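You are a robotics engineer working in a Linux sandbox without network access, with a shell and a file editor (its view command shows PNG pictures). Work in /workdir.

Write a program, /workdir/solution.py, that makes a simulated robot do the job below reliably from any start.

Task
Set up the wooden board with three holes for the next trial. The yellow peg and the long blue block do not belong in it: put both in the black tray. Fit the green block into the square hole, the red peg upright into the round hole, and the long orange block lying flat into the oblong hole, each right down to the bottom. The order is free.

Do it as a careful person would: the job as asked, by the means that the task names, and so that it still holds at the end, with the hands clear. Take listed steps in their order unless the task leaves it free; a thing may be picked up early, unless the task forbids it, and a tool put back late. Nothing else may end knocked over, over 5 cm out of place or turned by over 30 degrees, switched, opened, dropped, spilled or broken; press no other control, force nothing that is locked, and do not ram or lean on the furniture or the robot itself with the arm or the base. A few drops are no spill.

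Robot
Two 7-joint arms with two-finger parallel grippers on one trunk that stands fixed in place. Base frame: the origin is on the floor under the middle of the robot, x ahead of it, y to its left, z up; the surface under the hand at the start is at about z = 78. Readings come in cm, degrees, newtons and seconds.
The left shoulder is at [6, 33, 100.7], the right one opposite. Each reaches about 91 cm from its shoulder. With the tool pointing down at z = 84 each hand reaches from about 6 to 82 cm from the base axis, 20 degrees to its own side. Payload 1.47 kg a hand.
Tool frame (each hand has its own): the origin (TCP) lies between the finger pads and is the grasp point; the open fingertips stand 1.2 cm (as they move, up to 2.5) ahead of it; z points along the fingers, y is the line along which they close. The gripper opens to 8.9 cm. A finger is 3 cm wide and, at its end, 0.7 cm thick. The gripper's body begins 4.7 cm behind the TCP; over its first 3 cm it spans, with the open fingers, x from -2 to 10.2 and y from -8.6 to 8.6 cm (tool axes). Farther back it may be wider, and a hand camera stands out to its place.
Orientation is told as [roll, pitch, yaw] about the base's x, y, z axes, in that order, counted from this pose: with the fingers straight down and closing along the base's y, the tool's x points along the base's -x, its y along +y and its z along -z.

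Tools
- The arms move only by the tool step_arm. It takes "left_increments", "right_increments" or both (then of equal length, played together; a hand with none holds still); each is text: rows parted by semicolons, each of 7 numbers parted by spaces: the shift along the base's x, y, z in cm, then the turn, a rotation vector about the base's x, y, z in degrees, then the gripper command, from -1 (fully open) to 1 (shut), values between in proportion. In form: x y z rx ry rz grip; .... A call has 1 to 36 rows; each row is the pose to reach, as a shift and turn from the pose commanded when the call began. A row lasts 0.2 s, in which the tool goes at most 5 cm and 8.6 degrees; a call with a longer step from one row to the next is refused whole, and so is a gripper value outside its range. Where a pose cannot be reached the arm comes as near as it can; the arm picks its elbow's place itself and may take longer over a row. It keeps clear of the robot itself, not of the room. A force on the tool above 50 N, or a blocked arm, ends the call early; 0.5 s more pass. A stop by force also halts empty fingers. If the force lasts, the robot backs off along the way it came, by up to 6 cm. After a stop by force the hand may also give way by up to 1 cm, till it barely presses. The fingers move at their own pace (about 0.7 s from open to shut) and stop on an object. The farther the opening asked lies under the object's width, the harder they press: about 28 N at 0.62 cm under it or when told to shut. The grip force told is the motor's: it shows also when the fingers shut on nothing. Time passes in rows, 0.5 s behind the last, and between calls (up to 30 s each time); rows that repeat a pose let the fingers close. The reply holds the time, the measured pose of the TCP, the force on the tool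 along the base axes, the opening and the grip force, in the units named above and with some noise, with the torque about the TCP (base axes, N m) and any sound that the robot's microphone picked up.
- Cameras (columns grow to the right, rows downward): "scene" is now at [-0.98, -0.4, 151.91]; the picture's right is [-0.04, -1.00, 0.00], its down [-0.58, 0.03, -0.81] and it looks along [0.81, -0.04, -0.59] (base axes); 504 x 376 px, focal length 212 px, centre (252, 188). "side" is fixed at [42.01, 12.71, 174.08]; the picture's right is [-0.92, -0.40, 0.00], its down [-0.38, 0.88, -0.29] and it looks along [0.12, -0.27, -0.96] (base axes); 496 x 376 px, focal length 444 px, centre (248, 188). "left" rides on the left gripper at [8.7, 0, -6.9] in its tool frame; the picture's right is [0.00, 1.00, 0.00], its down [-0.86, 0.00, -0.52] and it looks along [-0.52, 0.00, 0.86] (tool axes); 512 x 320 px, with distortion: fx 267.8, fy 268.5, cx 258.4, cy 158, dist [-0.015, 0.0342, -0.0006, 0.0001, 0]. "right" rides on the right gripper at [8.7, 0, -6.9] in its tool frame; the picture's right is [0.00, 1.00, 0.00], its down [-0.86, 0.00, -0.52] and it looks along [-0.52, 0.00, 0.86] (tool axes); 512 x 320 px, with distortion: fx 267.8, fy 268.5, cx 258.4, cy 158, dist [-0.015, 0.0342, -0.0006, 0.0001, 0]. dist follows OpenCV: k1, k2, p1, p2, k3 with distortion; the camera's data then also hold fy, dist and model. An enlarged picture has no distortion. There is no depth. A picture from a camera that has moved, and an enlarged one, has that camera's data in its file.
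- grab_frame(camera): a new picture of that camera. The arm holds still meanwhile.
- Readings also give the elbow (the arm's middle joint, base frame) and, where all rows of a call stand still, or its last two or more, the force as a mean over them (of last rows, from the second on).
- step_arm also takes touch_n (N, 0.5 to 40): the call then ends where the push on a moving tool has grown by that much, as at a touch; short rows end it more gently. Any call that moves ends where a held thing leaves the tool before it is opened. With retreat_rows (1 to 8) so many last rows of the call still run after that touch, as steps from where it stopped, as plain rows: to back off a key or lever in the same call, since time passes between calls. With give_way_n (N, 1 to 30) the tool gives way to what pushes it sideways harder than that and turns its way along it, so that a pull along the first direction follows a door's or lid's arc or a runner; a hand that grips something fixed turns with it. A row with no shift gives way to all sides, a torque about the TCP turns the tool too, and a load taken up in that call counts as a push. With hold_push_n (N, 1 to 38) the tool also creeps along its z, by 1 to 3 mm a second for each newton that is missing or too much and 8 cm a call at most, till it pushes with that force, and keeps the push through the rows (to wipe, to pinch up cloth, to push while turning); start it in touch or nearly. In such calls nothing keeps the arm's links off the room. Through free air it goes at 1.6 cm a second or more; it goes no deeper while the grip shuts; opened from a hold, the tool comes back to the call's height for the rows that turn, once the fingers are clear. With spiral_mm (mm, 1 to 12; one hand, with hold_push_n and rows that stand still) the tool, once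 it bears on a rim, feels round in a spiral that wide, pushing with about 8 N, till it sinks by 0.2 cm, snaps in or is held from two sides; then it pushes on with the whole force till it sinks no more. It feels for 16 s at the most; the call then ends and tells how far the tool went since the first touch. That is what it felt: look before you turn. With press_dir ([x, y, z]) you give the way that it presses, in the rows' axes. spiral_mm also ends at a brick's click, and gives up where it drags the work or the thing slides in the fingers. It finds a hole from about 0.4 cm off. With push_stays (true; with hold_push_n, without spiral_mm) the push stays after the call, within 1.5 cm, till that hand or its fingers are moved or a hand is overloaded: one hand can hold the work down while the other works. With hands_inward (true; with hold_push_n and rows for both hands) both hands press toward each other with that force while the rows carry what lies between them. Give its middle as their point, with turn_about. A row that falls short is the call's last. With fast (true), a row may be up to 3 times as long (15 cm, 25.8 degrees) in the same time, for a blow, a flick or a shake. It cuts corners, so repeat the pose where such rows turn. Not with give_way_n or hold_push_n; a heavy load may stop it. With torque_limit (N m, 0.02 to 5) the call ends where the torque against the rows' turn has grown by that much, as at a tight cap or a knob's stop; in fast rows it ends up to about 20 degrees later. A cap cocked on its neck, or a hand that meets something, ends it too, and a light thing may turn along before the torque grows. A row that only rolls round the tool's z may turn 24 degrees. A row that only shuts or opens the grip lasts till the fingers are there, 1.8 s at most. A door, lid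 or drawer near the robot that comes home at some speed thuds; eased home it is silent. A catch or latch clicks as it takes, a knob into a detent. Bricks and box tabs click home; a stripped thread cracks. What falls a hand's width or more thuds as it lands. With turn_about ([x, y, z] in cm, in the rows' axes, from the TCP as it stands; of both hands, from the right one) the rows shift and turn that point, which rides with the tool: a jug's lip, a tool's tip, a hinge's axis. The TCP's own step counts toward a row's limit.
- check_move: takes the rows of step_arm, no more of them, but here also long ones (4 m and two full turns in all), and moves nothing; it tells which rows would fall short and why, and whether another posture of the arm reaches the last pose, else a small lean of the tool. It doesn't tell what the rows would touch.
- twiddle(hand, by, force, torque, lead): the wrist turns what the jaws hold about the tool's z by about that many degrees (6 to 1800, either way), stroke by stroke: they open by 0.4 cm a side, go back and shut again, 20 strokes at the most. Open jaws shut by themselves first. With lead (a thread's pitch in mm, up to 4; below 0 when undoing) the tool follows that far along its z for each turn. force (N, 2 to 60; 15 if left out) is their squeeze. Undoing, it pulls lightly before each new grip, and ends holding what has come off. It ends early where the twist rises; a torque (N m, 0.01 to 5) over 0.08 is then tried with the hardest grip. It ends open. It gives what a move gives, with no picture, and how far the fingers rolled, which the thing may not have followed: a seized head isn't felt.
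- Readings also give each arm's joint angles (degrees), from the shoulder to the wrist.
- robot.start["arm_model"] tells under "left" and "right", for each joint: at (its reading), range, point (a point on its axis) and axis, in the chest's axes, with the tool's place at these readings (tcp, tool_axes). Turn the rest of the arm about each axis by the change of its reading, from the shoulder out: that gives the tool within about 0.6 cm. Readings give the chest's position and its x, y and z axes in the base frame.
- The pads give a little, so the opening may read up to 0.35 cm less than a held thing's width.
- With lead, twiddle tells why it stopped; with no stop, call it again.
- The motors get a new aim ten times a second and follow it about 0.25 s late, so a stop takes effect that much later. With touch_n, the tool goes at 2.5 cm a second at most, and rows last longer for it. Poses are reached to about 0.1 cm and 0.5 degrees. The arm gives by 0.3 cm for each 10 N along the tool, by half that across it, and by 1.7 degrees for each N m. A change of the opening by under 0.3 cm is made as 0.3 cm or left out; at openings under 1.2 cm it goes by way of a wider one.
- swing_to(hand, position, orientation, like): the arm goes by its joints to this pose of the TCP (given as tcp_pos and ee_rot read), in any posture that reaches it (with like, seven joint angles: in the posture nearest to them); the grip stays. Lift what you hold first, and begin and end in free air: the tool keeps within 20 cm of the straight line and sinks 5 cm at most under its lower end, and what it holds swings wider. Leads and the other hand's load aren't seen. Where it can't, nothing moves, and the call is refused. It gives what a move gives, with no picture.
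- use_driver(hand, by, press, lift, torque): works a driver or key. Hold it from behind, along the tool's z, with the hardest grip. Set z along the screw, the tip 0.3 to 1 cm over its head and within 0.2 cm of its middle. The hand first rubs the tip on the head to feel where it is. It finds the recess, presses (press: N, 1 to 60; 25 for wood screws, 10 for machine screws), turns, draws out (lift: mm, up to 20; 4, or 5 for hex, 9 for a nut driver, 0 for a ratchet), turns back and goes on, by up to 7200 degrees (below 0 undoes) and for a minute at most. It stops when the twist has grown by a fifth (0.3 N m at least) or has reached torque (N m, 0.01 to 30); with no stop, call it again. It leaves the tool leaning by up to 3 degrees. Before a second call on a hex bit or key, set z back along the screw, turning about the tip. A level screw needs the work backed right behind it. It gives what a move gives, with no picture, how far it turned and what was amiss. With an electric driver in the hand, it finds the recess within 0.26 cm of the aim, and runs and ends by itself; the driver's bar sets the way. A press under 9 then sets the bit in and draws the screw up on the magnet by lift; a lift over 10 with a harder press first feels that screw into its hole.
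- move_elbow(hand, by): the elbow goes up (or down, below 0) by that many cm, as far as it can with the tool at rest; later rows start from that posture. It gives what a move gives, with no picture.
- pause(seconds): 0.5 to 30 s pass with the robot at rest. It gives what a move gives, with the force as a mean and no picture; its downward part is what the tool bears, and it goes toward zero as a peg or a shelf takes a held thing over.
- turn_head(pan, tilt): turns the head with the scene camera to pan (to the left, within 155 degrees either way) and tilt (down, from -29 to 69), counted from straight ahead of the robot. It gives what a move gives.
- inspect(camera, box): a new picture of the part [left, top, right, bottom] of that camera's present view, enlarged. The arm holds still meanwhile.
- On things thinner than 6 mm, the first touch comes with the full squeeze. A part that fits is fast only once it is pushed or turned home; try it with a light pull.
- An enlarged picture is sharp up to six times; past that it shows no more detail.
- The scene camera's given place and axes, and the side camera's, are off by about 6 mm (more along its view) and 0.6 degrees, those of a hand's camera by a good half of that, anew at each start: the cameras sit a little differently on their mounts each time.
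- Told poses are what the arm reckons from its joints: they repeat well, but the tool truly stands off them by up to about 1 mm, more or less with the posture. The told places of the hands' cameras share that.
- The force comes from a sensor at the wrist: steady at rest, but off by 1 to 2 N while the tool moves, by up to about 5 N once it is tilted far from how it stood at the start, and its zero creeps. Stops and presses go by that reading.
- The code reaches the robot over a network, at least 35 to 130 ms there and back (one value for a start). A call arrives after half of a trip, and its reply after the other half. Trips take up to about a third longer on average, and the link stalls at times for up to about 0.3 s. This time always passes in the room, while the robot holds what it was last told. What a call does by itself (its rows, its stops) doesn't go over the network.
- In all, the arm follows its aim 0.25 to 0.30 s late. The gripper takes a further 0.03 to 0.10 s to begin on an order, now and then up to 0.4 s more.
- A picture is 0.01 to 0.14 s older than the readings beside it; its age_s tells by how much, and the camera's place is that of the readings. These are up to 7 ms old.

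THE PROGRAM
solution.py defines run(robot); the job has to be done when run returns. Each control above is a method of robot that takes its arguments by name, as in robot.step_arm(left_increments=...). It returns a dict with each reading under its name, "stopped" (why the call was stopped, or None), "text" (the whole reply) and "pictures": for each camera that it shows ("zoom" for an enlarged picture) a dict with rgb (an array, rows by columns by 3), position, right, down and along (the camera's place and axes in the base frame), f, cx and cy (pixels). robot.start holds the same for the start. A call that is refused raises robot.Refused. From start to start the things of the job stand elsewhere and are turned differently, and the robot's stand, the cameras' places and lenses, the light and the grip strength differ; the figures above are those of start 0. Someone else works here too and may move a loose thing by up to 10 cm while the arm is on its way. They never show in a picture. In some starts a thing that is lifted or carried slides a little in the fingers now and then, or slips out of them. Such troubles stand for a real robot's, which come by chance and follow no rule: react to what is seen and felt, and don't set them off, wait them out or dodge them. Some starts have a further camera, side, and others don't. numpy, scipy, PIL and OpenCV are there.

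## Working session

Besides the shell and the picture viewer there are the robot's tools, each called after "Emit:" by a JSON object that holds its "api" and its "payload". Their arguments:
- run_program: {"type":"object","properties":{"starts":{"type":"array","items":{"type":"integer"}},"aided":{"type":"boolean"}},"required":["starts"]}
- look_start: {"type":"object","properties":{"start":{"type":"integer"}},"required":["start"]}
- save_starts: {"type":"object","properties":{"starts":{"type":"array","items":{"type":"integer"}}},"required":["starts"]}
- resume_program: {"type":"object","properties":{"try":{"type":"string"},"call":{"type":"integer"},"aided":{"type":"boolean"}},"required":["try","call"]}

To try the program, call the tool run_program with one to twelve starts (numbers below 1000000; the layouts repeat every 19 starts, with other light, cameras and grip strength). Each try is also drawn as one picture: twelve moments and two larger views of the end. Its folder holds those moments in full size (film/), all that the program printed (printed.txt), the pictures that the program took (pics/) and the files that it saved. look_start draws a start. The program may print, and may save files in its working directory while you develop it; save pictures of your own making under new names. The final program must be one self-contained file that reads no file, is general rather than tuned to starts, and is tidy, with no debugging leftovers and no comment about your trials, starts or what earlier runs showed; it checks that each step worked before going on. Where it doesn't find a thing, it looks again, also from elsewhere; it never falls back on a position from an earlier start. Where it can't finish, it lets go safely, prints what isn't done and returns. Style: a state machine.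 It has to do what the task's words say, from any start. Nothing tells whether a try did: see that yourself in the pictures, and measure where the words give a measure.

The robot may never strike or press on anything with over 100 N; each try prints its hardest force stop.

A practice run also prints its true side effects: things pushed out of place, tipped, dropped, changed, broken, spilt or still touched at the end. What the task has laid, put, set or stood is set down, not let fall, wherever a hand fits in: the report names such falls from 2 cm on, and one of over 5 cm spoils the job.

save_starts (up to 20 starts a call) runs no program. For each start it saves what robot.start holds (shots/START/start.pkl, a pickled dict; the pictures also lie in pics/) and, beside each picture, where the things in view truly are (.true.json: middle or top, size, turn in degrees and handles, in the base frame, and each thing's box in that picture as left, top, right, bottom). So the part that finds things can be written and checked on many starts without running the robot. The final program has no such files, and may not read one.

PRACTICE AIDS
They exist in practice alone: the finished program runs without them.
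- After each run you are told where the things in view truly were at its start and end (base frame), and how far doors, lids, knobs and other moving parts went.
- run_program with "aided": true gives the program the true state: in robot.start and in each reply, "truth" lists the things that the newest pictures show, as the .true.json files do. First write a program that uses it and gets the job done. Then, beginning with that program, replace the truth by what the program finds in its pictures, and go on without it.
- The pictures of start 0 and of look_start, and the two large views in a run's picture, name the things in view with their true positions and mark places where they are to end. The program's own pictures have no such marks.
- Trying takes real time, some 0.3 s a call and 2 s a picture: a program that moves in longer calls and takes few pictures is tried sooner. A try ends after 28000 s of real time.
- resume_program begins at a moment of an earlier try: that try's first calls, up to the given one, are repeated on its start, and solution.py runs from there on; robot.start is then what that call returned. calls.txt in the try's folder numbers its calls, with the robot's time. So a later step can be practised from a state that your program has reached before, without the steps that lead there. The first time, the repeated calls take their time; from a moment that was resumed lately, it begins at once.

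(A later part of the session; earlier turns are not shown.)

```bash
cd /workdir && ./build.sh && wc solution.py && awk 'length>120' solution.py | wc -l && cat build.sh && cat src/a_base.py src/b_shape.py src/c_view.py
```

```text
1545 solution.py
 1545  8541 72894 solution.py
0
#!/bin/bash
# build.sh [dev [hook.py]]
cd /workdir
cat src/a_base.py src/b_shape.py src/c_view.py src/d_find.py src/e_arm.py src/f_plan.py src/g_job.py > solution.py
if [ "$1" = dev ]; then cat src/z_dev.py >> solution.py; [ -n "$2" ] && cat $2 >> solution.py; fi
python -m py_compile solution.py && wc -l solution.py
"""Sets up the fitting board: yellow peg and blue block go to the black tray;
green block, red peg and orange block go into their holes.

Lengths are in cm, angles in degrees, poses are 4x4 matrices in the base frame.
Things are found by fitting their solid shapes to colours and edges, first in
the head camera and then, close up, in a hand camera that is calibrated on the
board. `Job` is the state machine that does the work.
"""
import collections
import copy
import functools
import itertools

import cv2
import numpy as np
from scipy.ndimage import map_coordinates
from scipy.spatial.transform import Rotation

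UP = np.array([0.0, 0.0, 1.0])
TABLE_Z = 78.0
WORK_AREA = ((26.0, 93.0), (-68.0, 58.0))

BOARD_SIZE = (6.4, 20.0, 2.6)
HOLE_DEPTH = 1.8
# For each piece, its hole: place along the board, and size across and along it.
HOLES = {"orange": (5.3, 3.4, 6.4), "green": (-6.8, 3.4, 3.4), "red": (-1.5, 3.4, 3.4)}
TRAY_SIZE = (16.8, 11.8, 3.2)
TRAY_INSIDE = (14.6, 9.6)
TRAY_FLOOR = 0.4
PIECE_WIDTH = 3.0


# ------------------------------------------------------------------ geometry

def wrap(angle):
    return (angle + 180.0) % 360.0 - 180.0


def norm(vector, axis=-1):
    return np.linalg.norm(vector, axis=axis)


def unit(vector):
    vector = np.asarray(vector, float)
    return vector / np.maximum(norm(vector), 1e-9)[..., None]


def turn(vector):
    """Rotation matrix of a rotation vector (or of many)."""
    return Rotation.from_rotvec(vector, degrees=True).as_matrix()


def turn_vector(rotation):
    return Rotation.from_matrix(rotation).as_rotvec(degrees=True)


def yawed(angle):
    return turn(np.multiply.outer(angle, UP))


def heading(angle):
    return yawed(angle)[..., 0]


def bearing(vector):
    return np.degrees(np.arctan2(vector[..., 1], vector[..., 0]))


def angle_between(a, b):
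    return np.degrees(np.arccos(np.clip(np.sum(unit(a) * unit(b), -1), -1.0, 1.0)))


def pose(position, rotation=np.eye(3)):
    """One pose, or a stack of them."""
    position = np.asarray(position, float)
    out = np.zeros(np.broadcast_shapes(position.shape[:-1], rotation.shape[:-2]) + (4, 4))
    out[..., :3, :3], out[..., :3, 3], out[..., 3, 3] = rotation, position, 1.0
    return out


def place_of(frame):
    return frame[..., :3, 3]


def axes_of(frame):
    return frame[..., :3, :3]


def inverse(frame):
    return pose(-axes_of(frame).T @ place_of(frame), axes_of(frame).T)


def carried(frame, points):
    """Points given in a frame (or in each of many), in that frame's parent."""
    return np.asarray(points) @ np.swapaxes(axes_of(frame), -1, -2) + place_of(frame)[..., None, :]


def within(frame, points):
    """Points given in a frame's parent, in that frame."""
    return (points - place_of(frame)) @ axes_of(frame)


def shifted(frame, shift):
    return pose(place_of(frame) + shift, axes_of(frame))


def nudged(frame, step, axes=np.eye(3)):
    """The frame shifted by step[:3] and turned about its origin by step[3:], along given axes."""
    step = np.asarray(step, float)
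    return pose(place_of(frame) + step[..., :3] @ axes.T, turn(step[..., 3:] @ axes.T) @ axes_of(frame))


def grid(*ticks):
    return np.stack(np.meshgrid(*ticks, indexing="ij"), -1).reshape(-1, len(ticks)).astype(float)


def steps(reach, step):
    count = int(round(reach / step))
    return np.arange(-count, count + 1) * step


def ramp(value, low, high):
    return np.clip((value - low) / (high - low), 0.0, 1.0)


# -------------------------------------------------------------------- shapes

# Lowest and highest hue, least saturation, least chroma.
COLOURS = {
    "red": (-14.0, 9.5, 0.45, 0.11),
    "orange": (9.0, 23.5, 0.45, 0.17),
    "yellow": (35.0, 57.0, 0.68, 0.17),
    "green": (82.0, 162.0, 0.18, 0.045),
    "blue": (223.5, 261.0, 0.35, 0.06),
    "wood": (24.0, 50.0, 0.2, 0.11),
    "mat": (195.0, 223.0, 0.2, 0.07),
}
# The same for a glossy side that mirrors the mat, the wood or a lamp.
TINGES = {
    "red": (-48.0, 24.0, 0.35, 0.11),
    "orange": (-10.0, 24.0, 0.35, 0.17),
    "yellow": (36.0, 57.0, 0.58, 0.17),
    "green": (75.0, 182.0, 0.15, 0.045),
    "blue": (223.5, 290.0, 0.2, 0.055),
}
# Overexposure draws hues toward yellow and cyan: these hues, and by how much they are put back.
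GLARE_HUES, GLARE_SHIFTS = (42.0, 61.0, 75.0, 165.0, 179.0, 205.0), (0.0, -16.0, 0.0, 0.0, 22.0, 0.0)


def rectangle(across, along, y=0.0):
    return np.array([[1, -1], [1, 1], [-1, 1], [-1, -1]]) * [across / 2, along / 2] + [0.0, y]


def circle(diameter, y=0.0):
    return heading(np.arange(24) * 15.0)[:, :2] * diameter / 2 + [0.0, y]


def rounded(across, along, radius):
    corners = rectangle(across - 2 * radius, along - 2 * radius)
    return np.vstack([corner + radius * heading(90.0 * (k - 1) + np.arange(4) * 30.0)[:, :2]
                      for k, corner in enumerate(corners)])


class Shape:
    """A solid as samples of its edges and of its coloured skin, about its middle."""

    def __init__(self, colour, size, is_round=False, chamfer=0.09):
        self.colour, self.size, self.is_round, self.chamfer = colour, np.array(size, float), is_round, chamfer
        self.spacing = max(0.4, self.size.max() / 30)
        self.edges, self.skin = np.zeros((0, 15)), np.zeros((0, 6))

    def add_edge(self, start, end, normals, smooth=False, rim=False):
        """Rows: point, direction, both faces' normals, length, only-an-outline, rim of a hole."""
        count = max(1, int(norm(end - start) / self.spacing))
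        points = start + np.outer((np.arange(count) + 0.5) / count, end - start)
        rest = [*unit(end - start), *normals[0], *normals[1], norm(end - start) / count, smooth, rim]
        self.edges = np.vstack([self.edges, np.hstack([points, np.tile(rest, (count, 1))])])

    def add_prism(self, top, foot=None):
        """The edges of a convex body with these outlines on top and underneath."""
        top = np.insert(top, 2, self.size[2] / 2, axis=1)
        foot = np.insert(top[:, :2] if foot is None else foot, 2, -self.size[2] / 2, axis=1)
        walls = unit(np.cross(np.roll(top, -1, 0) - top, top - foot))
        for k in range(len(top)):
            self.add_edge(top[k - 1], top[k], (UP, walls[k - 1]))
            self.add_edge(foot[k - 1], foot[k], (-UP, walls[k - 1]))
            self.add_edge(foot[k], top[k], (walls[k - 1], walls[k]), smooth=len(top) > 4)

    def add_hole(self, outline):
        rim = np.insert(outline, 2, self.size[2] / 2, axis=1)
        for k in range(len(rim)):
            inward = unit(np.cross(UP, rim[k] - rim[k - 1]))
            self.add_edge(rim[k - 1], rim[k], (UP, inward), rim=True)

    def add_skin(self, points, normals):
        self.skin = np.vstack([self.skin, np.hstack([points, np.broadcast_to(normals, points.shape)])])

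    def corners(self):
        """Points whose hull is the solid."""
        outline = circle(self.size[0]) if self.is_round else rectangle(*self.size[:2])
        return np.vstack([np.insert(outline, 2, z * self.size[2] / 2, axis=1) for z in (-1, 1)])

    def half_extents(self, rotation):
        """Half the size of the box round the turned solid (or round each of many)."""
        return abs(self.corners() @ np.swapaxes(rotation, -1, -2)).max(-2)

    def part(self, edges, skin=slice(None)):
        part = copy.copy(self)
        part.edges, part.skin = self.edges[edges], self.skin[skin]
        return part

    def above(self, frame, height):
        """The part of the shape that, at this pose, lies above a height."""
        return self.part(*(carried(frame, rows[:, :3])[:, 2] > height for rows in (self.edges, self.skin)))


def make_piece(colour, length, is_round=False):
    """A block or peg; its length lies along its own z."""
    shape = Shape(colour, (PIECE_WIDTH, PIECE_WIDTH, length), is_round)
    shape.add_prism(circle(PIECE_WIDTH) if is_round else rectangle(PIECE_WIDTH, PIECE_WIDTH))
    across, along = np.array([-0.9, 0.0, 0.9]), np.arange(0.6 - length / 2, length / 2 - 0.5, 0.8)
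    for side in (-1, 1):
        shape.add_skin(grid(across, across, [side * length / 2]), side * UP)
    for angle in np.arange(0, 360, 30 if is_round else 90):
        wall = grid([PIECE_WIDTH / 2], [0.0] if is_round else across, along)
        shape.add_skin(wall @ yawed(angle).T, heading(angle))
    return shape


def make_board():
    shape = Shape("wood", BOARD_SIZE, chamfer=0.13)
    shape.add_prism(rectangle(*BOARD_SIZE[:2]))
    for name, (y, across, along) in HOLES.items():
        shape.add_hole(circle(across, y) if name == "red" else rectangle(across, along, y))
    shape.add_skin(grid([-2.45, 2.45], steps(9.0, 1.5), [BOARD_SIZE[2] / 2]), UP)
    return shape


def make_tray():
    shape = Shape("black", TRAY_SIZE)
    shape.add_prism(rounded(*TRAY_SIZE[:2], 1.4), rounded(*np.add(TRAY_INSIDE, 0.4), 1.0))
    shape.add_skin(grid(steps(6.9, 2.3), steps(4.6, 2.3), [TRAY_SIZE[2] / 2]), UP)
    return shape


PIECES = {
    "yellow": make_piece("yellow", 6.0, is_round=True),
    "blue": make_piece("blue", 6.0),
    "orange": make_piece("orange", 6.0),
    "green": make_piece("green", 3.0),
    "red": make_piece("red", 6.0, is_round=True),
}
SHAPES = {**PIECES, "board": make_board(), "tray": make_tray()}
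HOLDERS = ("board", "tray")
HOLDER = {name: "board" if name in HOLES else "tray" for name in PIECES}
LYING = turn([90.0, 0.0, 0.0])


def fingertip(opening):
    """How far the fingertips stand ahead of the TCP at this opening."""
    return np.interp(opening, [0.0, 1.8, 3.1, 4.0, 4.9, 6.7, 8.9], [2.42, 2.51, 2.49, 2.41, 2.32, 1.95, 1.2])


def finger_boxes(opening):
    """Both fingers as boxes (x, y and z ranges) in the tool frame, from the tips back."""
    tip, gap = fingertip(opening), opening / 2
    parts = ((0.75, 0.0, 2.0), (1.35, 2.0, 4.2), (3.8, 4.2, 7.5))
    return [((-1.55, 1.55), (side * gap, side * (gap + thick)), (tip - back, tip - front))
            for side in (-1, 1) for thick, front, back in parts]


# ------------------------------------------------------------------ pictures

EDGE_BINS = 12
BATCH = 400


class View:
    """An undistorted picture with its camera; from a hand, also with the tool's pose."""

    def __init__(self, picture, tool=None, opening=0.0, mount=np.zeros(6)):
        rgb = np.asarray(picture["rgb"], np.float32) / 255
        self.light = cv2.GaussianBlur(rgb ** 2.2, (0, 0), 0.7)
        rgb = cv2.GaussianBlur(rgb, (0, 0), 0.8)
        self.lab, self.hsv = cv2.cvtColor(rgb, cv2.COLOR_RGB2Lab), cv2.cvtColor(rgb, cv2.COLOR_RGB2HSV)
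        self.hsv[..., 0] += np.interp(self.hsv[..., 0], GLARE_HUES, GLARE_SHIFTS) * ramp(self.hsv[..., 2], 0.95, 0.98)
        self.height, self.width = rgb.shape[:2]
        self.focal, self.centre = picture["f"], np.array([picture["cx"], picture["cy"]]) - 0.5
        axes = np.array([picture["right"], picture["down"], picture["along"]]).T
        self.told = pose(picture["position"], Rotation.from_matrix(axes).as_matrix())
        self.tool, self.opening, self.cache = tool, opening, {}
        self.set_mount(mount)

    def set_mount(self, mount):
        """Corrects the camera's told pose by a shift and a turn in its own axes."""
        self.camera = nudged(self.told, mount, axes_of(self.told))

    def project(self, points):
        local = within(self.camera, points)
        return self.focal * local[..., :2] / np.maximum(local[..., 2:], 0.1) + self.centre

    def scale(self, point):
        """Pixels per cm at this point."""
        return self.focal / max(within(self.camera, point)[2], 1.0)

    def lookup(self, pixels):
        """Rows, columns and whether the pixels lie in the picture."""
        u, v = np.rint(pixels[..., 0]).astype(int), np.rint(pixels[..., 1]).astype(int)
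        inside = (u > 1) & (u < self.width - 2) & (v > 1) & (v < self.height - 2)
        return np.clip(v, 0, self.height - 1), np.clip(u, 0, self.width - 1), inside

    def outline(self, points):
        """Mask of the convex body that these points span."""
        mask = np.zeros((self.height, self.width), np.uint8)
        cv2.fillConvexPoly(mask, cv2.convexHull(np.rint(self.project(points)).astype(np.int32)), 1)
        return mask

    def colour(self, name, pure=False):
        """For each pixel, from 0 to 1, how well it has this colour or, unless `pure`, a tinge of it."""
        if (name, pure) not in self.cache:
            hue, saturation, value = cv2.split(self.hsv)
            if name == "black":
                match = ramp(-saturation * value, -0.16, -0.10) * ramp(-value, -0.72, -0.55)
            else:
                low, high, least_saturation, least_chroma = (COLOURS if pure else {**COLOURS, **TINGES})[name]
                match = (ramp((high - low) / 2 - abs(wrap(hue - (low + high) / 2)), -1.5, 1.5)
                         * ramp(saturation - least_saturation, -0.08, 0.08)
                         * ramp(saturation * value / least_chroma, 0.7, 1.3))
            self.cache[name, pure] = match.astype(np.float32)
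        return self.cache[name, pure]

    def fingers(self):
        if "fingers" not in self.cache:
            mask = np.zeros((self.height, self.width), np.uint8)
            if self.tool is not None:
                for box in finger_boxes(self.opening):
                    mask |= self.outline(carried(self.tool, grid(*box)))
                mask = widened(mask, self.focal / 45)
            self.cache["fingers"] = mask > 0
        return self.cache["fingers"]

    def hidden(self, shape, held=False):
        """Pixels where the fingers or a piece may stand in front of this shape."""
        key = ("hidden", shape.colour, held)
        if key not in self.cache:
            mask = np.zeros_like(self.fingers()) if held else self.fingers()
            if shape.colour not in PIECES:
                pieces = np.max([self.colour(name) for name in PIECES], axis=0) > 0.6
                pieces &= (np.maximum(self.colour("wood"), self.colour("black")) < 0.5) | (self.hsv[..., 1] > 0.8)
                solid = cv2.morphologyEx(pieces.astype(np.uint8), cv2.MORPH_OPEN, np.ones((5, 5)))
                mask = mask | (widened(solid, 2) > 0)
            self.cache[key] = mask
        return self.cache[key]

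    def edges(self, slack):
        """For each direction and pixel, how surely an edge runs within `slack` pixels."""
        slack = max(1, int(round(slack)))
        if slack not in self.cache:
            gx, gy = (cv2.Sobel(self.lab, cv2.CV_32F, k, 1 - k, scale=1 / 8) for k in (1, 0))
            xx, xy, yy = (gx * gx).sum(2), (gx * gy).sum(2), (gy * gy).sum(2)
            power, across = np.hypot(xx - yy, 2 * xy), np.arctan2(2 * xy, xx - yy) / 2
            strength = power / (power + 2.0 ** 2)
            maps = []
            for k in range(EDGE_BINS):
                sharp = (strength * np.sin(across - k * np.pi / EDGE_BINS) ** 16).astype(np.float32)
                maps.append(np.max([sharp, 0.9 * widened(sharp, slack), 0.5 * widened(sharp, 2 * slack)], 0))
            self.cache[slack] = np.array(maps, np.float16)
        return self.cache[slack]


def widened(mask, radius):
    size = 2 * int(round(radius)) + 1
    return cv2.dilate(mask, cv2.getStructuringElement(cv2.MORPH_ELLIPSE, (size, size)))


def edges_in_view(edges, frames, view):
    """For edge samples at these poses: pixels, outward normals, lengths in view, which are outline."""
    sight = within_each(frames, place_of(view.camera))[..., None, :] - edges[:, :3]
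    first, second = (sight * edges[:, 6:9]).sum(-1) > 0, (sight * edges[:, 9:12]).sum(-1) > 0
    smooth, rim = edges[:, 13] > 0, edges[:, 14] > 0
    pixels = view.project(carried(frames, edges[:, :3]))
    along = view.project(carried(frames, edges[:, :3] + 0.01 * edges[:, 3:6])) - pixels
    away = np.where(rim[:, None], edges[:, 9:12], edges[:, 6:9] + edges[:, 9:12])
    away = view.project(carried(frames, edges[:, :3] + 0.01 * away)) - pixels
    normals = unit(along[..., ::-1] * [1, -1])
    normals *= np.where((normals * away).sum(-1) < 0, -1, 1)[..., None]
    visible = np.where(smooth, first ^ second, first | second)
    return pixels, normals, visible * norm(along) * 100 * edges[:, 12], (first ^ second) & ~rim


def within_each(frames, point):
    return np.einsum("...ij,...i->...j", axes_of(frames), point - place_of(frames))


def average(values, weights, seen, unseen):
    """Weighted mean along the last axis, counting what is not seen as `unseen`, at half weight."""
    weights = weights * np.where(seen, 1.0, 0.5)
    return (np.where(seen, values, unseen) * weights).sum(-1) / np.maximum(weights.sum(-1), 1e-9)


def colour_score(shape, frames, view, held=False, stride=1):
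    """How much of the shape's visible skin has its colour."""
    skin = shape.skin[::stride]
    sight = unit(within_each(frames, place_of(view.camera))[..., None, :] - skin[:, :3])
    facing = np.maximum((sight * skin[:, 3:]).sum(-1), 0.0)
    v, u, inside = view.lookup(view.project(carried(frames, skin[:, :3])))
    seen = inside & ~view.hidden(shape, held)[v, u]
    tinged, pure = (average(view.colour(shape.colour, pure)[v, u], facing, seen, 0.5) for pure in (False, True))
    return tinged * (0.85 * ramp(pure, 0.0, 0.3) + 0.15 * pure)


def edge_score(shape, frames, view, slack, held=False, stride=1):
    """How much of the shape's edges is there, less what of its colour lies outside of it."""
    scale = view.scale(place_of(frames).reshape(-1, 3).mean(0))
    pixels, normals, lengths, outline = edges_in_view(shape.edges[::stride], frames, view)
    hidden = view.hidden(shape, held)
    v, u, inside = view.lookup(pixels)
    direction = np.rint((bearing(normals) + 90) / 180 * EDGE_BINS).astype(int) % EDGE_BINS
    weights = lengths * np.where(outline | (shape.edges[::stride, 14] > 0), 1.0, 0.4)
    found = average(view.edges(slack * scale)[direction, v, u], weights, inside & ~hidden[v, u], 0.3)
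    if shape.colour == "wood":
        return found
    v, u, inside = view.lookup(pixels + normals * (slack + 0.3) * scale)
    beside = (view.colour(shape.colour)[v, u] + view.colour(shape.colour, pure=True)[v, u]) / 2
    spill = average(beside, lengths * outline, inside & ~hidden[v, u], 0.1)
    return found * (1 - 0.7 * spill)


def score(shape, frames, views, slack, held=False, stride=1):
    """From 0 to 1, how well the shape at each of these poses explains the views."""
    scores = np.ones(len(frames))
    for start, view in itertools.product(range(0, len(frames), BATCH), views):
        part = frames[start:start + BATCH]
        scores[start:start + BATCH] *= (colour_score(shape, part, view, held, stride) ** 2
                                        * edge_score(shape, part, view, slack, held, stride))
    return scores ** (1 / len(views))


def best_of(shape, frames, views, slack, count=1, apart=1.5, held=False):
    """The best few poses that lie apart, as (score, pose), thinned out on a part of the samples."""
    if len(frames) > 5000:
        match = np.concatenate([np.min([colour_score(shape, part, view, held, 3) for view in views], 0)
                                for part in np.array_split(frames, len(frames) // (4 * BATCH))])
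        frames = frames[match >= min(0.75, 0.85 * match.max())]
    if len(frames) > 5000:
        frames = frames[np.argsort(-score(shape, frames, views, slack, held, 7))[:5000]]
    scores, found = score(shape, frames, views, slack, held), []
    while len(found) < count and len(frames):
        best = scores.argmax()
        found.append((scores[best], frames[best]))
        others = norm(place_of(frames) - place_of(frames[best])) > apart
        frames, scores = frames[others], scores[others]
    return found


def profiles(image, pixels, normals, offsets, breadth):
    """The image's channels along each normal, averaged over a few pixels to both sides."""
    line = pixels[:, None] + normals[:, None] * offsets[:, None]
    side = (normals[:, ::-1] * [1, -1] * breadth[:, None])[:, None]
    spots = np.moveaxis((line + np.multiply.outer(np.linspace(-1, 1, 5), side))[..., ::-1], -1, 0)
    return np.stack([map_coordinates(plane, spots, order=1, mode="nearest").mean(0)
                     for plane in np.moveaxis(np.atleast_3d(image), -1, 0)], -1)


def outline_points(shape, frame, view, outline):
    """The edge samples, drawn in where a chamfer takes the corner off the outline."""
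    edges = shape.edges
    out = unit(np.cross(within(frame, place_of(view.camera)) - edges[:, :3], edges[:, 3:6]))
    out *= np.sign((out * (edges[:, 6:9] + edges[:, 9:12])).sum(1))[:, None]
    share = np.minimum((out * edges[:, 6:9]).sum(1), (out * edges[:, 9:12]).sum(1))
    return edges[:, :3] - out * (shape.chamfer * share * outline * (edges[:, 13] == 0))[:, None]


def match_edges(shape, frame, view, reach, held=False):
    """Looks across each visible edge for the edge in the picture, up to `reach` cm off.

    Gives the samples' points, the pixels found, the normals and the weights."""
    pixels, normals, lengths, outline = edges_in_view(shape.edges, frame, view)
    points, scale = outline_points(shape, frame, view, outline), view.scale(place_of(frame))
    reach = max(2.0, reach * scale)
    offsets = steps(reach + 3.0, 0.5)
    v, u, inside = view.lookup(pixels[:, None] + normals[:, None] * offsets[:, None])
    blocked = ~inside | view.hidden(shape, held)[v, u]
    use = (lengths > 0) & ~blocked[:, abs(offsets) <= 1].any(1)
    points, pixels, normals, blocked, outline = (a[use] for a in (points, pixels, normals, blocked, outline))
    rim = shape.edges[use, 14:] > 0
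    breadth = np.clip(lengths[use] * 0.45, 1.0, 6.0)
    lab, light, match = (profiles(image, pixels, normals, offsets, breadth)
                         for image in (view.lab, view.light, view.colour(shape.colour)))

    change = (lab[:, 7:-3] - lab[:, 3:-7]) / 2
    strength = np.where(rim, np.maximum(-change[..., 0], 0.0), norm(change))
    inner, outer = match[:, :-10, 0], match[:, 10:, 0]
    likely = np.where(outline[:, None], (0.2 + inner) * (1.2 - outer), 0.2 + inner * np.maximum(outer, rim))
    merit = np.sqrt(strength) * likely * np.exp(-0.7 * (offsets[5:-5] / reach) ** 2) * ~blocked[:, 5:-5]
    merit = merit[:, 1:-1] * (strength[:, 1:-1] > strength[:, :-2]) * (strength[:, 1:-1] >= strength[:, 2:])
    rows, best = np.arange(len(points)), merit.argmax(1) + 1

    window = best[:, None] + 5 + np.arange(-4, 5)
    rise = light[rows[:, None], window + 1] - light[rows[:, None], window - 1]
    share = np.maximum((rise * rise.sum(1, keepdims=True)).sum(-1), 0.0) ** 1.5 + 1e-12
    offset = (share * offsets[window]).sum(1) / share.sum(1)
    clear = strength[rows, best] ** 2
    weights = (merit.max(1) > 0) * clear / (clear + np.where(outline, 2.0, 1.2) ** 2)
    return points, pixels + normals * offset[:, None], normals, weights


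def least_squares(misfit, values, spread, weights, cutoff):
    """A few robust Gauss-Newton steps; `spread` is how far each value is expected from zero."""
    values, free = values.copy(), np.flatnonzero(spread)
    for _ in range(3):
        errors = misfit(values)
        slopes = np.array([(misfit(values + 1e-3 * np.eye(len(values))[k]) - errors) / 1e-3 for k in free])
        trust = weights / (1 + (errors / cutoff) ** 2) ** 2 / 0.1 ** 2
        prior = 1 / spread[free] ** 2
        values[free] -= np.linalg.solve((slopes * trust) @ slopes.T + np.diag(prior),
                                        slopes @ (trust * errors) + prior * values[free])
    return values


def edge_errors(matches, frame, view):
    """How far, in cm, the matched edges lie from the shape's at this pose."""
    points, pixels, normals, _ = matches
    return ((view.project(carried(frame, points)) - pixels) * normals).sum(1) / view.scale(place_of(frame))


def refine(shape, frame, views, spread, axes=np.eye(3), held=False):
    """The pose near `frame` that fits the edges best, free by `spread` along and about `axes`."""
    step = np.zeros(6)
    for reach in (0.5, 0.3, 0.2, 0.15):
        matches = [match_edges(shape, nudged(frame, step, axes), view, reach, held) for view in views]

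        def misfit(values):
            moved = nudged(frame, values, axes)
            return np.concatenate([edge_errors(m, moved, view) for m, view in zip(matches, views)])

        step = least_squares(misfit, step, np.array(spread, float), np.concatenate([m[3] for m in matches]), reach / 2)
    return nudged(frame, step, axes)


def agreement(shape, frame, views, held=False):
    """From 0 to 1, which part of the edges in view lies right on an edge of the picture."""
    parts = []
    for view in views:
        matches = match_edges(shape, frame, view, 0.15, held)
        slack = max(0.03 if held else 0.07, 0.9 / view.scale(place_of(frame)))
        parts.append(matches[3] * np.exp(-0.5 * (edge_errors(matches, frame, view) / slack) ** 2))
    parts = np.concatenate(parts)
    return parts.sum() / max(len(parts), 6)


def is_confirmed(shape, frame, views):
    """Whether the board's or tray's edges are where this pose has them, lengthwise and crosswise."""
    if shape.colour == "black" and agreement(shape, frame, views) > 0.5:
        return True
    lengthwise = abs(shape.edges[:, 3 + shape.size.argmax()]) > 0.7
    return all(agreement(shape.part(edges), frame, views) > 0.3 for edges in (lengthwise, ~lengthwise))


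def calibrate(views, boards, table_z):
    """From views of the board from several sides: the camera's mount error, the board, the misfit."""
    shape = SHAPES["board"]
    middle = pose([*np.mean([place_of(b)[:2] for b in boards], 0), table_z + BOARD_SIZE[2] / 2], axes_of(boards[0]))
    spread = np.array([0.3, 0.3, 0.3, 0.4, 0.4, 0.4, 3.0, 3.0, 1.0, 0.0, 0.0, 5.0])
    values = np.zeros(12)
    for reach in (0.3, 0.3, 0.2, 0.15):
        matches = [match_edges(shape, board, view, reach) for board, view in zip(boards, views)]

        def misfit(values):
            for view in views:
                view.set_mount(values[:6])
            return np.concatenate([edge_errors(m, nudged(middle, values[6:]), view) for m, view in zip(matches, views)])

        weights = np.concatenate([m[3] for m in matches])
        values = least_squares(misfit, values, spread, weights, 10.0 if not values.any() else reach / 2)
        errors = misfit(values)
        boards = [nudged(middle, values[6:])] * len(views)
    return values[:6], boards[0], np.average(np.minimum(abs(errors), 0.15), weights=weights)
```

```bash
cd /workdir && cat src/d_find.py src/e_arm.py
```

```text
# ------------------------------------------------------------ finding things

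LEAST_SCORE, FAIR_SCORE, CLEAR_SCORE = 0.35, 0.5, 0.55


def stances(shape):
    """The ways in which a shape can rest on something level, as stacks of rotations."""
    if shape.colour not in PIECES:
        return [yawed(np.arange(0, 180, 3.75) + half) for half in ((0, 180) if shape.colour == "wood" else (0,))]
    standing = yawed(np.zeros(1) if shape.is_round else np.arange(0, 90, 7.5))
    return [standing] + [yawed(np.arange(0, 180, 7.5)) @ LYING] * int(shape.size[2] > PIECE_WIDTH)


def coloured_at(shape, points, views):
    """Which points lie in some view, and look like the shape in every view that shows them."""
    fits, shown = np.ones(len(points), bool), np.zeros(len(points), bool)
    for view in views:
        v, u, inside = view.lookup(view.project(points))
        seen = inside & ~view.fingers()[v, u]
        scale = view.scale(np.append(place_of(view.camera)[:2], TABLE_Z))
        match = widened(view.colour(shape.colour), scale * (0.1 if shape.colour in PIECES else 1.7))
        fits &= ~seen | (match[v, u] > 0.5)
        shown |= seen
    return fits & shown


def fit_level(shape, frame, views):
    """The score and the pose of a shape that is shifted and turned on its level to fit best."""
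    is_upright_peg = shape.is_round and abs(frame[2, 2]) > 0.95
    frame = refine(shape, frame, views, (0.5, 0.5, 0.0, 0.0, 0.0, 0.0 if is_upright_peg else 5.0))
    return score(shape, frame[None], views, 0.1 if shape.colour in PIECES else 0.25)[0], frame


def fit_free(shape, frame, views):
    """The score and the pose of a piece that is also lifted and tilted to fit best."""
    spread = (0.5, 0.5, 0.5, 6.0, 6.0, 0.0 if shape.is_round else 6.0)
    frame = refine(shape, frame, views, spread, axes_of(frame))
    return score(shape, frame[None], views, 0.1)[0], frame


def track(shape, frame, views, reach, swing):
    """The score and the pose of a shape that has at most shifted by `reach` and turned by `swing`."""
    moves = grid(steps(reach, 0.4), steps(reach, 0.4), [0.0], [0.0], [0.0], steps(swing, 3.0))
    return fit_level(shape, best_of(shape, nudged(frame, moves), views, 0.25)[0][1], views)


def around(point, reach):
    return tuple((middle - reach, middle + reach) for middle in point[:2])


def best_first(found):
    return sorted(found, key=lambda item: -item[0])


def find_held(shape, view, expected):
    """The score and the pose, in the tool frame, of a piece that may have slid between the pads."""
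    unmoved = view.tool @ expected
    starts, found = [(unmoved, 0.5), (unmoved, 5.0)], []
    for pitch in steps(40.0, 8.0):
        moves = grid(steps(1.2, 0.3), [0.0], np.arange(-1.2, 2.5, 0.3), [0.0], [pitch], [0.0])
        starts.append((best_of(shape, view.tool @ nudged(expected, moves), [view], 0.15, held=True)[0][1], 5.0))
    for frame, swing in starts:
        frame = refine(shape, frame, [view], (0.5, 0.1, 0.5, 0.3, swing, 0.7), axes_of(view.tool), held=True)
        quality = score(shape, frame[None], [view], 0.1, held=True)[0]
        change = inverse(unmoved) @ frame
        doubt = norm(turn_vector(axes_of(change))) / 200 + norm(place_of(change)) / 25
        found.append((quality + 0.3 * agreement(shape, frame, [view], held=True) - doubt, quality, frame))
    _, quality, frame = best_first(found)[0]
    return quality, inverse(view.tool) @ frame


def box_distance(local, half):
    return (abs(local) - half).max(-1)


def clutter(points, views, own=None):
    """From 0 to 1, how surely something stands at each point: no view shows the bare table behind it."""
    filled, shown = np.ones(points.shape[:-1]), np.zeros(points.shape[:-1], bool)
    for view in views:
        v, u, inside = view.lookup(view.project(points))
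        seen = inside & ~view.fingers()[v, u]
        if own is not None:
            seen &= widened(view.outline(own), 3)[v, u] == 0
        bare = np.maximum(view.colour("mat"), 0.8 * view.colour("wood"))
        filled = np.where(seen, np.minimum(filled, 1 - bare[v, u]), filled)
        shown |= seen
    return np.where(shown, filled, 0.1)


class Scene:
    """What is known of the things on the table."""

    def __init__(self):
        self.table_z = TABLE_Z
        self.known = {}
        self.unsure = set()
        self.leads = {name: [] for name in SHAPES}
        self.overview = []

    def note(self, name, frame, sure=True):
        """Records a thing's pose; the pieces in a holder go along with it."""
        if name in HOLDERS and name in self.known and name not in self.unsure:
            for piece in [p for p in PIECES if p in self.known and self.is_over(name, self.known[p])]:
                self.note(piece, frame @ inverse(self.known[name]) @ self.known[piece], piece not in self.unsure)
        self.known[name], self.leads[name] = frame, [place_of(frame)]
        (self.unsure.discard if sure else self.unsure.add)(name)

    def is_over(self, holder, frame):
        return box_distance(within(self.known[holder], place_of(frame))[:2], SHAPES[holder].size[:2] / 2) < 0

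    def seat(self, name):
        """The pose of a piece that is right down in its hole."""
        rotation = LYING if name == "orange" else np.eye(3)
        height = BOARD_SIZE[2] / 2 - HOLE_DEPTH + SHAPES[name].half_extents(rotation)[2]
        return self.known["board"] @ pose([0.0, HOLES[name][0], height], rotation)

    def is_set_like_seat(self, name, rotation, slack):
        board, shape = axes_of(self.known["board"]), SHAPES[name]
        wanted = shape.half_extents(board.T @ axes_of(self.seat(name)))
        return abs(shape.half_extents(board.T @ rotation) - wanted).max(-1) < slack

    def is_in_place(self, name, frame):
        if name in HOLES:
            off = place_of(frame) - place_of(self.seat(name))
            return norm(off[:2]) < 0.6 and off[2] < 0.35 and self.is_set_like_seat(name, axes_of(frame), 0.3)
        local = within(self.known["tray"], carried(frame, SHAPES[name].corners()))
        lowest = local[:, 2].min() + TRAY_SIZE[2] / 2
        return lowest < TRAY_FLOOR + 0.6 and box_distance(local[:, :2], np.array(TRAY_SIZE[:2]) / 2).max() < 0

    def in_sight(self, shape, frame):
        """The shape without the part of it that is sunk in the board."""
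        if shape.colour in PIECES and "board" in self.known and self.is_over("board", frame):
            return shape.above(frame, self.table_z + BOARD_SIZE[2] + 0.1)
        return shape

    def supports(self, spots):
        """The heights on which a piece may rest, each with the spots to which it applies."""
        levels, on_table = [], np.ones(len(spots), bool)
        spots = np.insert(spots, 2, self.table_z, axis=1)
        if "board" in self.known:
            local = within(self.known["board"], spots)[:, :2]
            outside = box_distance(local, np.array(BOARD_SIZE[:2]) / 2)
            in_hole = [box_distance(local - [0, y], np.divide(size, 2)) < 0 for y, *size in HOLES.values()]
            levels += [(BOARD_SIZE[2], outside < 0), (BOARD_SIZE[2] - HOLE_DEPTH, np.any(in_hole, 0))]
            on_table &= outside > -1
        if "tray" in self.known:
            in_tray = box_distance(within(self.known["tray"], spots)[:, :2], np.array(TRAY_INSIDE) / 2) < 0
            levels.append((TRAY_FLOOR, in_tray))
            on_table &= ~in_tray
        return levels + [(0.0, on_table)]

    def search(self, shape, views, area=WORK_AREA, count=1):
        """The best level poses of a shape in these views, as (score, pose), best first."""
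        is_piece = shape.colour in PIECES
        step = 0.3 if is_piece else 0.5
        spots = grid(*(np.arange(low, high, step) for low, high in area))
        levels = self.supports(spots) if is_piece else [(0.0, np.ones(len(spots), bool))]
        found = []
        for rotations, (height, where) in itertools.product(stances(shape), levels):
            middles = np.insert(spots[where], 2, self.table_z + height + shape.half_extents(rotations[0])[2], axis=1)
            middles = middles[coloured_at(shape, middles, views)]
            if len(middles):
                frames = pose(middles[:, None], rotations).reshape(-1, 4, 4)
                part = self.in_sight(shape, frames[0]) if height > TRAY_FLOOR else shape
                found += [(*hit, part) for hit in best_of(part, frames, views, 0.6 * step, count)]
        return best_first([fit_level(part, frame, views) for _, frame, part in best_first(found)[:2 * count + 1]])

    def search_tilted(self, shape, views, area):
        """The best poses of a piece that may lean on something, as (score, pose)."""
        middles = grid(*(np.arange(low, high, 0.5) for low, high in area), self.table_z + np.arange(1.5, 7.0, 0.5))
        for offset in np.vstack([np.eye(3), -np.eye(3)]):
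            middles = middles[coloured_at(shape, middles + offset, views)]
        if not len(middles):
            return []
        spins = [0.0] if shape.is_round else np.arange(0, 90, 18)
        angles = grid(np.arange(0, 360, 15), np.arange(10, 91, 16), spins)
        rotations = Rotation.from_euler("ZYZ", angles, degrees=True).as_matrix()
        frames = pose(middles[::1 + len(middles) // 250, None], rotations)
        rough = best_of(shape, frames.reshape(-1, 4, 4), views, 0.3, count=6, apart=0.4)
        return [fit_free(shape, fit_free(shape, frame, views)[1], views) for _, frame in rough]

    def find(self, name, views, area, least=LEAST_SCORE):
        """The pose of a thing in close views, or None."""
        shape = SHAPES[name]
        level = self.search(shape, views, area)[:1]
        found = list(level)
        if name in PIECES:
            found += [fit_free(self.in_sight(shape, frame), frame, views) for _, frame in level]
            if not found or best_first(found)[0][0] < CLEAR_SCORE:
                found += [(quality - 0.1, frame) for quality, frame in self.search_tilted(shape, views, area)]
        quality, best = best_first(found + [(0.0, None)])[0]
        if quality < least or quality < self.rival_score(shape, best, views):
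            return None
        for merit, frame in level:
            near = norm(place_of(frame) - place_of(best)) < 0.3 and angle_between(frame[2, :3], best[2, :3]) < 5.0
            if near or merit > quality - 0.06:
                return frame
        return best

    def confirm(self, holder, views):
        """Trims the pose of the board or the tray, and tells whether it is still seen there."""
        shape = SHAPES[holder]
        frame = refine(shape, self.known[holder], views, (0.15, 0.15, 0.0, 0.0, 0.0, 0.7))
        if not is_confirmed(shape, frame, views):
            return False
        self.note(holder, frame)
        return True

    def holders_near(self, point, reach):
        return [name for name in HOLDERS if name in self.known and norm(place_of(self.known[name]) - point) < reach]

    def rival_score(self, shape, frame, views):
        """How well a cube would explain what was taken for a long piece, or a square block a lying peg."""
        if shape.colour not in PIECES or shape.size[2] == PIECE_WIDTH:
            return 0.0
        lengths = [PIECE_WIDTH] + [shape.size[2]] * bool(shape.is_round and abs(frame[2, 2]) < 0.95)
        found = [self.search(make_piece(shape.colour, size), views, around(place_of(frame), 3.0)) for size in lengths]
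        return max([quality for hits in found for quality, _ in hits], default=0.0)

    def room(self, points, without=(), doubt=None):
        """The least distance of a set of points (or of each of many) from the table and the known things.

        Things whose place is unsure are left out, or with `doubt` taken as that much larger."""
        least = points[..., 2] - self.table_z
        for name, frame in self.known.items():
            if name in without or (doubt is None and name in PIECES and name in self.unsure):
                continue
            local = within(frame, points)
            distance = box_distance(local, SHAPES[name].size / 2)
            if name == "tray":
                hollow = [*np.divide(TRAY_INSIDE, 2), TRAY_SIZE[2]]
                distance = np.maximum(distance, -box_distance(local - (TRAY_FLOOR + TRAY_SIZE[2] / 2) * UP, hollow))
            least = np.minimum(least, distance - (doubt if doubt and name in self.unsure else 0.0))
        return least.min(-1)


# ---------------------------------------------------------------------- arms

SIDES = {"left": 1.0, "right": -1.0}
TOOL_AT_ZERO = np.diag([-1.0, 1.0, -1.0])
WIDE_OPEN, SPARE = 8.9, 1.4
FULL_STRETCH = 63.8
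MOST_TWIST = 140.0
TRAVEL_Z = TABLE_Z + 14.0


class Fault(Exception):
    """A move was stopped, or fell short."""


class Slip(Exception):
    """The held piece has left the fingers."""


def pointing(twist, lean=np.zeros(3)):
    """The tool's axes with the fingers down and the camera toward `twist`, then leaned."""
    return turn(lean) @ yawed(np.add(twist, 180.0)) @ TOOL_AT_ZERO


def leaning(toward, angle):
    """The rotation vector that swings the fingertips toward a heading."""
    return np.cross(heading(toward), UP) * angle


def attitude(tool):
    """The twist and the lean of a tool pose (or of many), as `pointing` takes them."""
    forward = tool[..., :3, 2]
    lean = unit(np.cross(-UP, forward)) * angle_between(-UP, forward)[..., None]
    return bearing(np.einsum("...ji,...j->...i", turn(lean), tool[..., :3, 0])), lean


def zoom_box(picture, middle, zoom):
    """The part of a camera's view, about a pixel, that fills the picture at this zoom."""
    size = np.array(np.shape(picture["rgb"])[1::-1])
    half = size / 2 / max(zoom, 1.0)
    middle = np.clip(middle, half, size - half)
    return [int(round(edge)) for edge in (*(middle - half), *(middle + half))]


class Arm:
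    """One arm with its gripper and its hand camera."""

    def __init__(self, robot, hand):
        self.robot, self.hand, self.side = robot, hand, SIDES[hand]
        self.shoulder = np.array([6.0, 33.0 * self.side, 100.7])
        self.asked_opening, self.width, self.loaded, self.parked = WIDE_OPEN, PIECE_WIDTH, False, False
        self.mount, self.calibrated = np.zeros(6), False
        self.read(robot.start)

    def read(self, reply):
        angles = reply[self.hand + "_ee_rot"]
        rotation = Rotation.from_euler("xyz", angles, degrees=True).as_matrix() @ TOOL_AT_ZERO
        self.tool, self.opening = pose(reply[self.hand + "_tcp_pos"], rotation), reply[self.hand + "_grip_width"]

    # What the arm can reach.

    def azimuth(self, point):
        return bearing(point - self.shoulder)

    def distance(self, point):
        return norm((point - self.shoulder)[:2])

    def stretch(self, tool):
        """How far the wrist joint is from the shoulder at this tool pose (or at each of many)."""
        forward = tool[..., :3, 2]
        reach = place_of(tool) - 24.7 * forward - self.shoulder
        return norm(reach - 7.6 * unit(reach - forward * (reach * forward).sum(-1, keepdims=True)))

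    def wrist_twist(self, tool):
        return wrap(attitude(tool)[0] - self.azimuth(place_of(tool)))

    def strain(self, tools):
        """A cost for tool poses near the limits of the arm, and infinite beyond them."""
        stretch, twist = self.stretch(tools), abs(self.wrist_twist(tools))
        cost = 2.0 * ramp(stretch, FULL_STRETCH - 2.5, FULL_STRETCH) ** 2 + (twist / 120.0) ** 2
        return np.where((stretch > FULL_STRETCH) | (twist > MOST_TWIST), np.inf, cost)

    def can_follow(self, path):
        reply = self.robot.check_move(**self.rows(path))
        return "every row is in reach" in reply["text"].lower()

    # Moves.

    def rows(self, path):
        grip = 1 - 2 * self.asked_opening / WIDE_OPEN
        rows = np.hstack([place_of(path) - place_of(self.tool), turn_vector(axes_of(path) @ axes_of(self.tool).T)])
        return {self.hand + "_increments": ";".join(" ".join(f"{v:.3f}" for v in (*row, grip)) for row in rows)}

    def path(self, goal, step=4.0):
        """Poses on the straight way to a goal, along which the wrist turns within its range."""
        ends = np.array([self.tool, goal])
        twists, leans = self.azimuth(place_of(ends)) + self.wrist_twist(ends), attitude(ends)[1]
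        length = norm(place_of(goal) - place_of(self.tool))
        swing = abs(twists[1] - twists[0]) + norm(leans[1] - leans[0])
        count = 1 + int(1.25 * max(length / step, swing / 7.5))
        share = np.arange(1, count + 1) / count
        share = (share + share ** 2 * (3 - 2 * share)) / 2
        blend = np.stack([1 - share, share], 1)
        return pose(blend @ place_of(ends), pointing(blend @ twists, blend @ leans))

    def follow(self, path, **guards):
        """Moves through these poses, and tells whether one of the guards ended the move."""
        self.parked = False
        for start in range(0, len(path), 36):
            reply = self.robot.step_arm(**self.rows(path[start:start + 36]), **guards)
            self.read(reply)
            if self.loaded and (not self.grips() or "left the tool" in (reply["stopped"] or "")):
                raise Slip
            if reply["stopped"] and not guards:
                raise Fault(reply["stopped"])
            if reply["stopped"]:
                return True
        return False

    def is_at(self, goal, slack=0.4):
        turned = norm(turn_vector(axes_of(goal) @ axes_of(self.tool).T))
        return norm(place_of(goal) - place_of(self.tool)) < slack and turned < 6 * slack

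    def move(self, goal, step=4.0):
        self.follow(self.path(goal, step))

    def feel_toward(self, goal):
        """Moves gently, and tells whether something was touched on the way."""
        return self.follow(self.path(goal, 0.3), touch_n=4.0)

    def rise(self):
        """Goes up to where the empty hand is clear of everything on the table."""
        if place_of(self.tool)[2] < TRAVEL_Z - 1:
            self.move(shifted(self.tool, (TRAVEL_Z - place_of(self.tool)[2]) * UP))

    def swing(self, goal):
        """Goes by the joints, into the posture with the elbow up."""
        like = [-self.side * self.azimuth(place_of(goal)), 15, 0, 110, 0, 80, self.side * self.wrist_twist(goal)]
        angles = Rotation.from_matrix(axes_of(goal) @ TOOL_AT_ZERO).as_euler("xyz", degrees=True)
        self.read(self.robot.swing_to(hand=self.hand, position=place_of(goal).tolist(),
                                      orientation=angles.tolist(), like=[float(angle) for angle in like]))
        self.parked = False

    def travel(self, goal):
        """Goes to a pose high over the table: straight if that works, else by the joints."""
        if self.loaded or (norm(place_of(goal) - place_of(self.tool)) < 40 and self.can_follow(self.path(goal)[-36:])):
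            return self.move(goal)
        try:
            self.swing(goal)
        except self.robot.Refused:
            self.move(goal)

    def park(self):
        """Goes out to the side, where it hides nothing and leaves room for the other arm."""
        if not self.parked:
            self.rise()
            spot = np.array([38.0, 60.0 * self.side, 108.0])
            goal = pose(spot, pointing(self.azimuth(spot)))
            try:
                self.swing(goal)
            except self.robot.Refused:
                self.move(goal)
            self.parked = True

    def set_opening(self, opening):
        if opening != self.asked_opening:
            self.asked_opening, self.loaded = opening, False
            self.follow(self.tool[None])

    def grips(self):
        return abs(self.opening - self.width) < 0.45

    # Pictures.

    def view(self, zoom=1.0, middle=(256, 160)):
        box = zoom_box(self.robot.start["pictures"][self.hand], middle, zoom)
        picture = self.robot.inspect(camera=self.hand, box=box)["pictures"]["zoom"]
        return View(picture, self.tool, self.opening, self.mount)

    def look_at(self, target, twist=0.0, pitch=0.0, distance=17.0, zoom=1.0):
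        """A view of a point from above, with the wrist twisted so far; the tool leans if the point is far."""
        outward = self.azimuth(target)
        aim = np.array([1.5 if self.loaded else -2.5, 0.0, distance])
        for lean in range(0, 60, 4):
            rotation = turn(leaning(outward, lean)) @ pointing(outward + twist, leaning(outward + twist, pitch))
            goal = pose(target - rotation @ aim, rotation)
            goal[2, 3] = max(goal[2, 3], TRAVEL_Z + (4.0 if self.loaded else -1.0))
            if self.stretch(goal) < FULL_STRETCH - 2:
                break
        self.travel(goal)
        return self.view(zoom, (256, 130))

    def look_around(self, target, zoom=1.0):
        """Two views of a point, from both sides."""
        first = 50.0 if self.wrist_twist(self.tool) > 0 else -50.0
        return [self.look_at(target, twist, zoom=zoom) for twist in (first, -first)]
```

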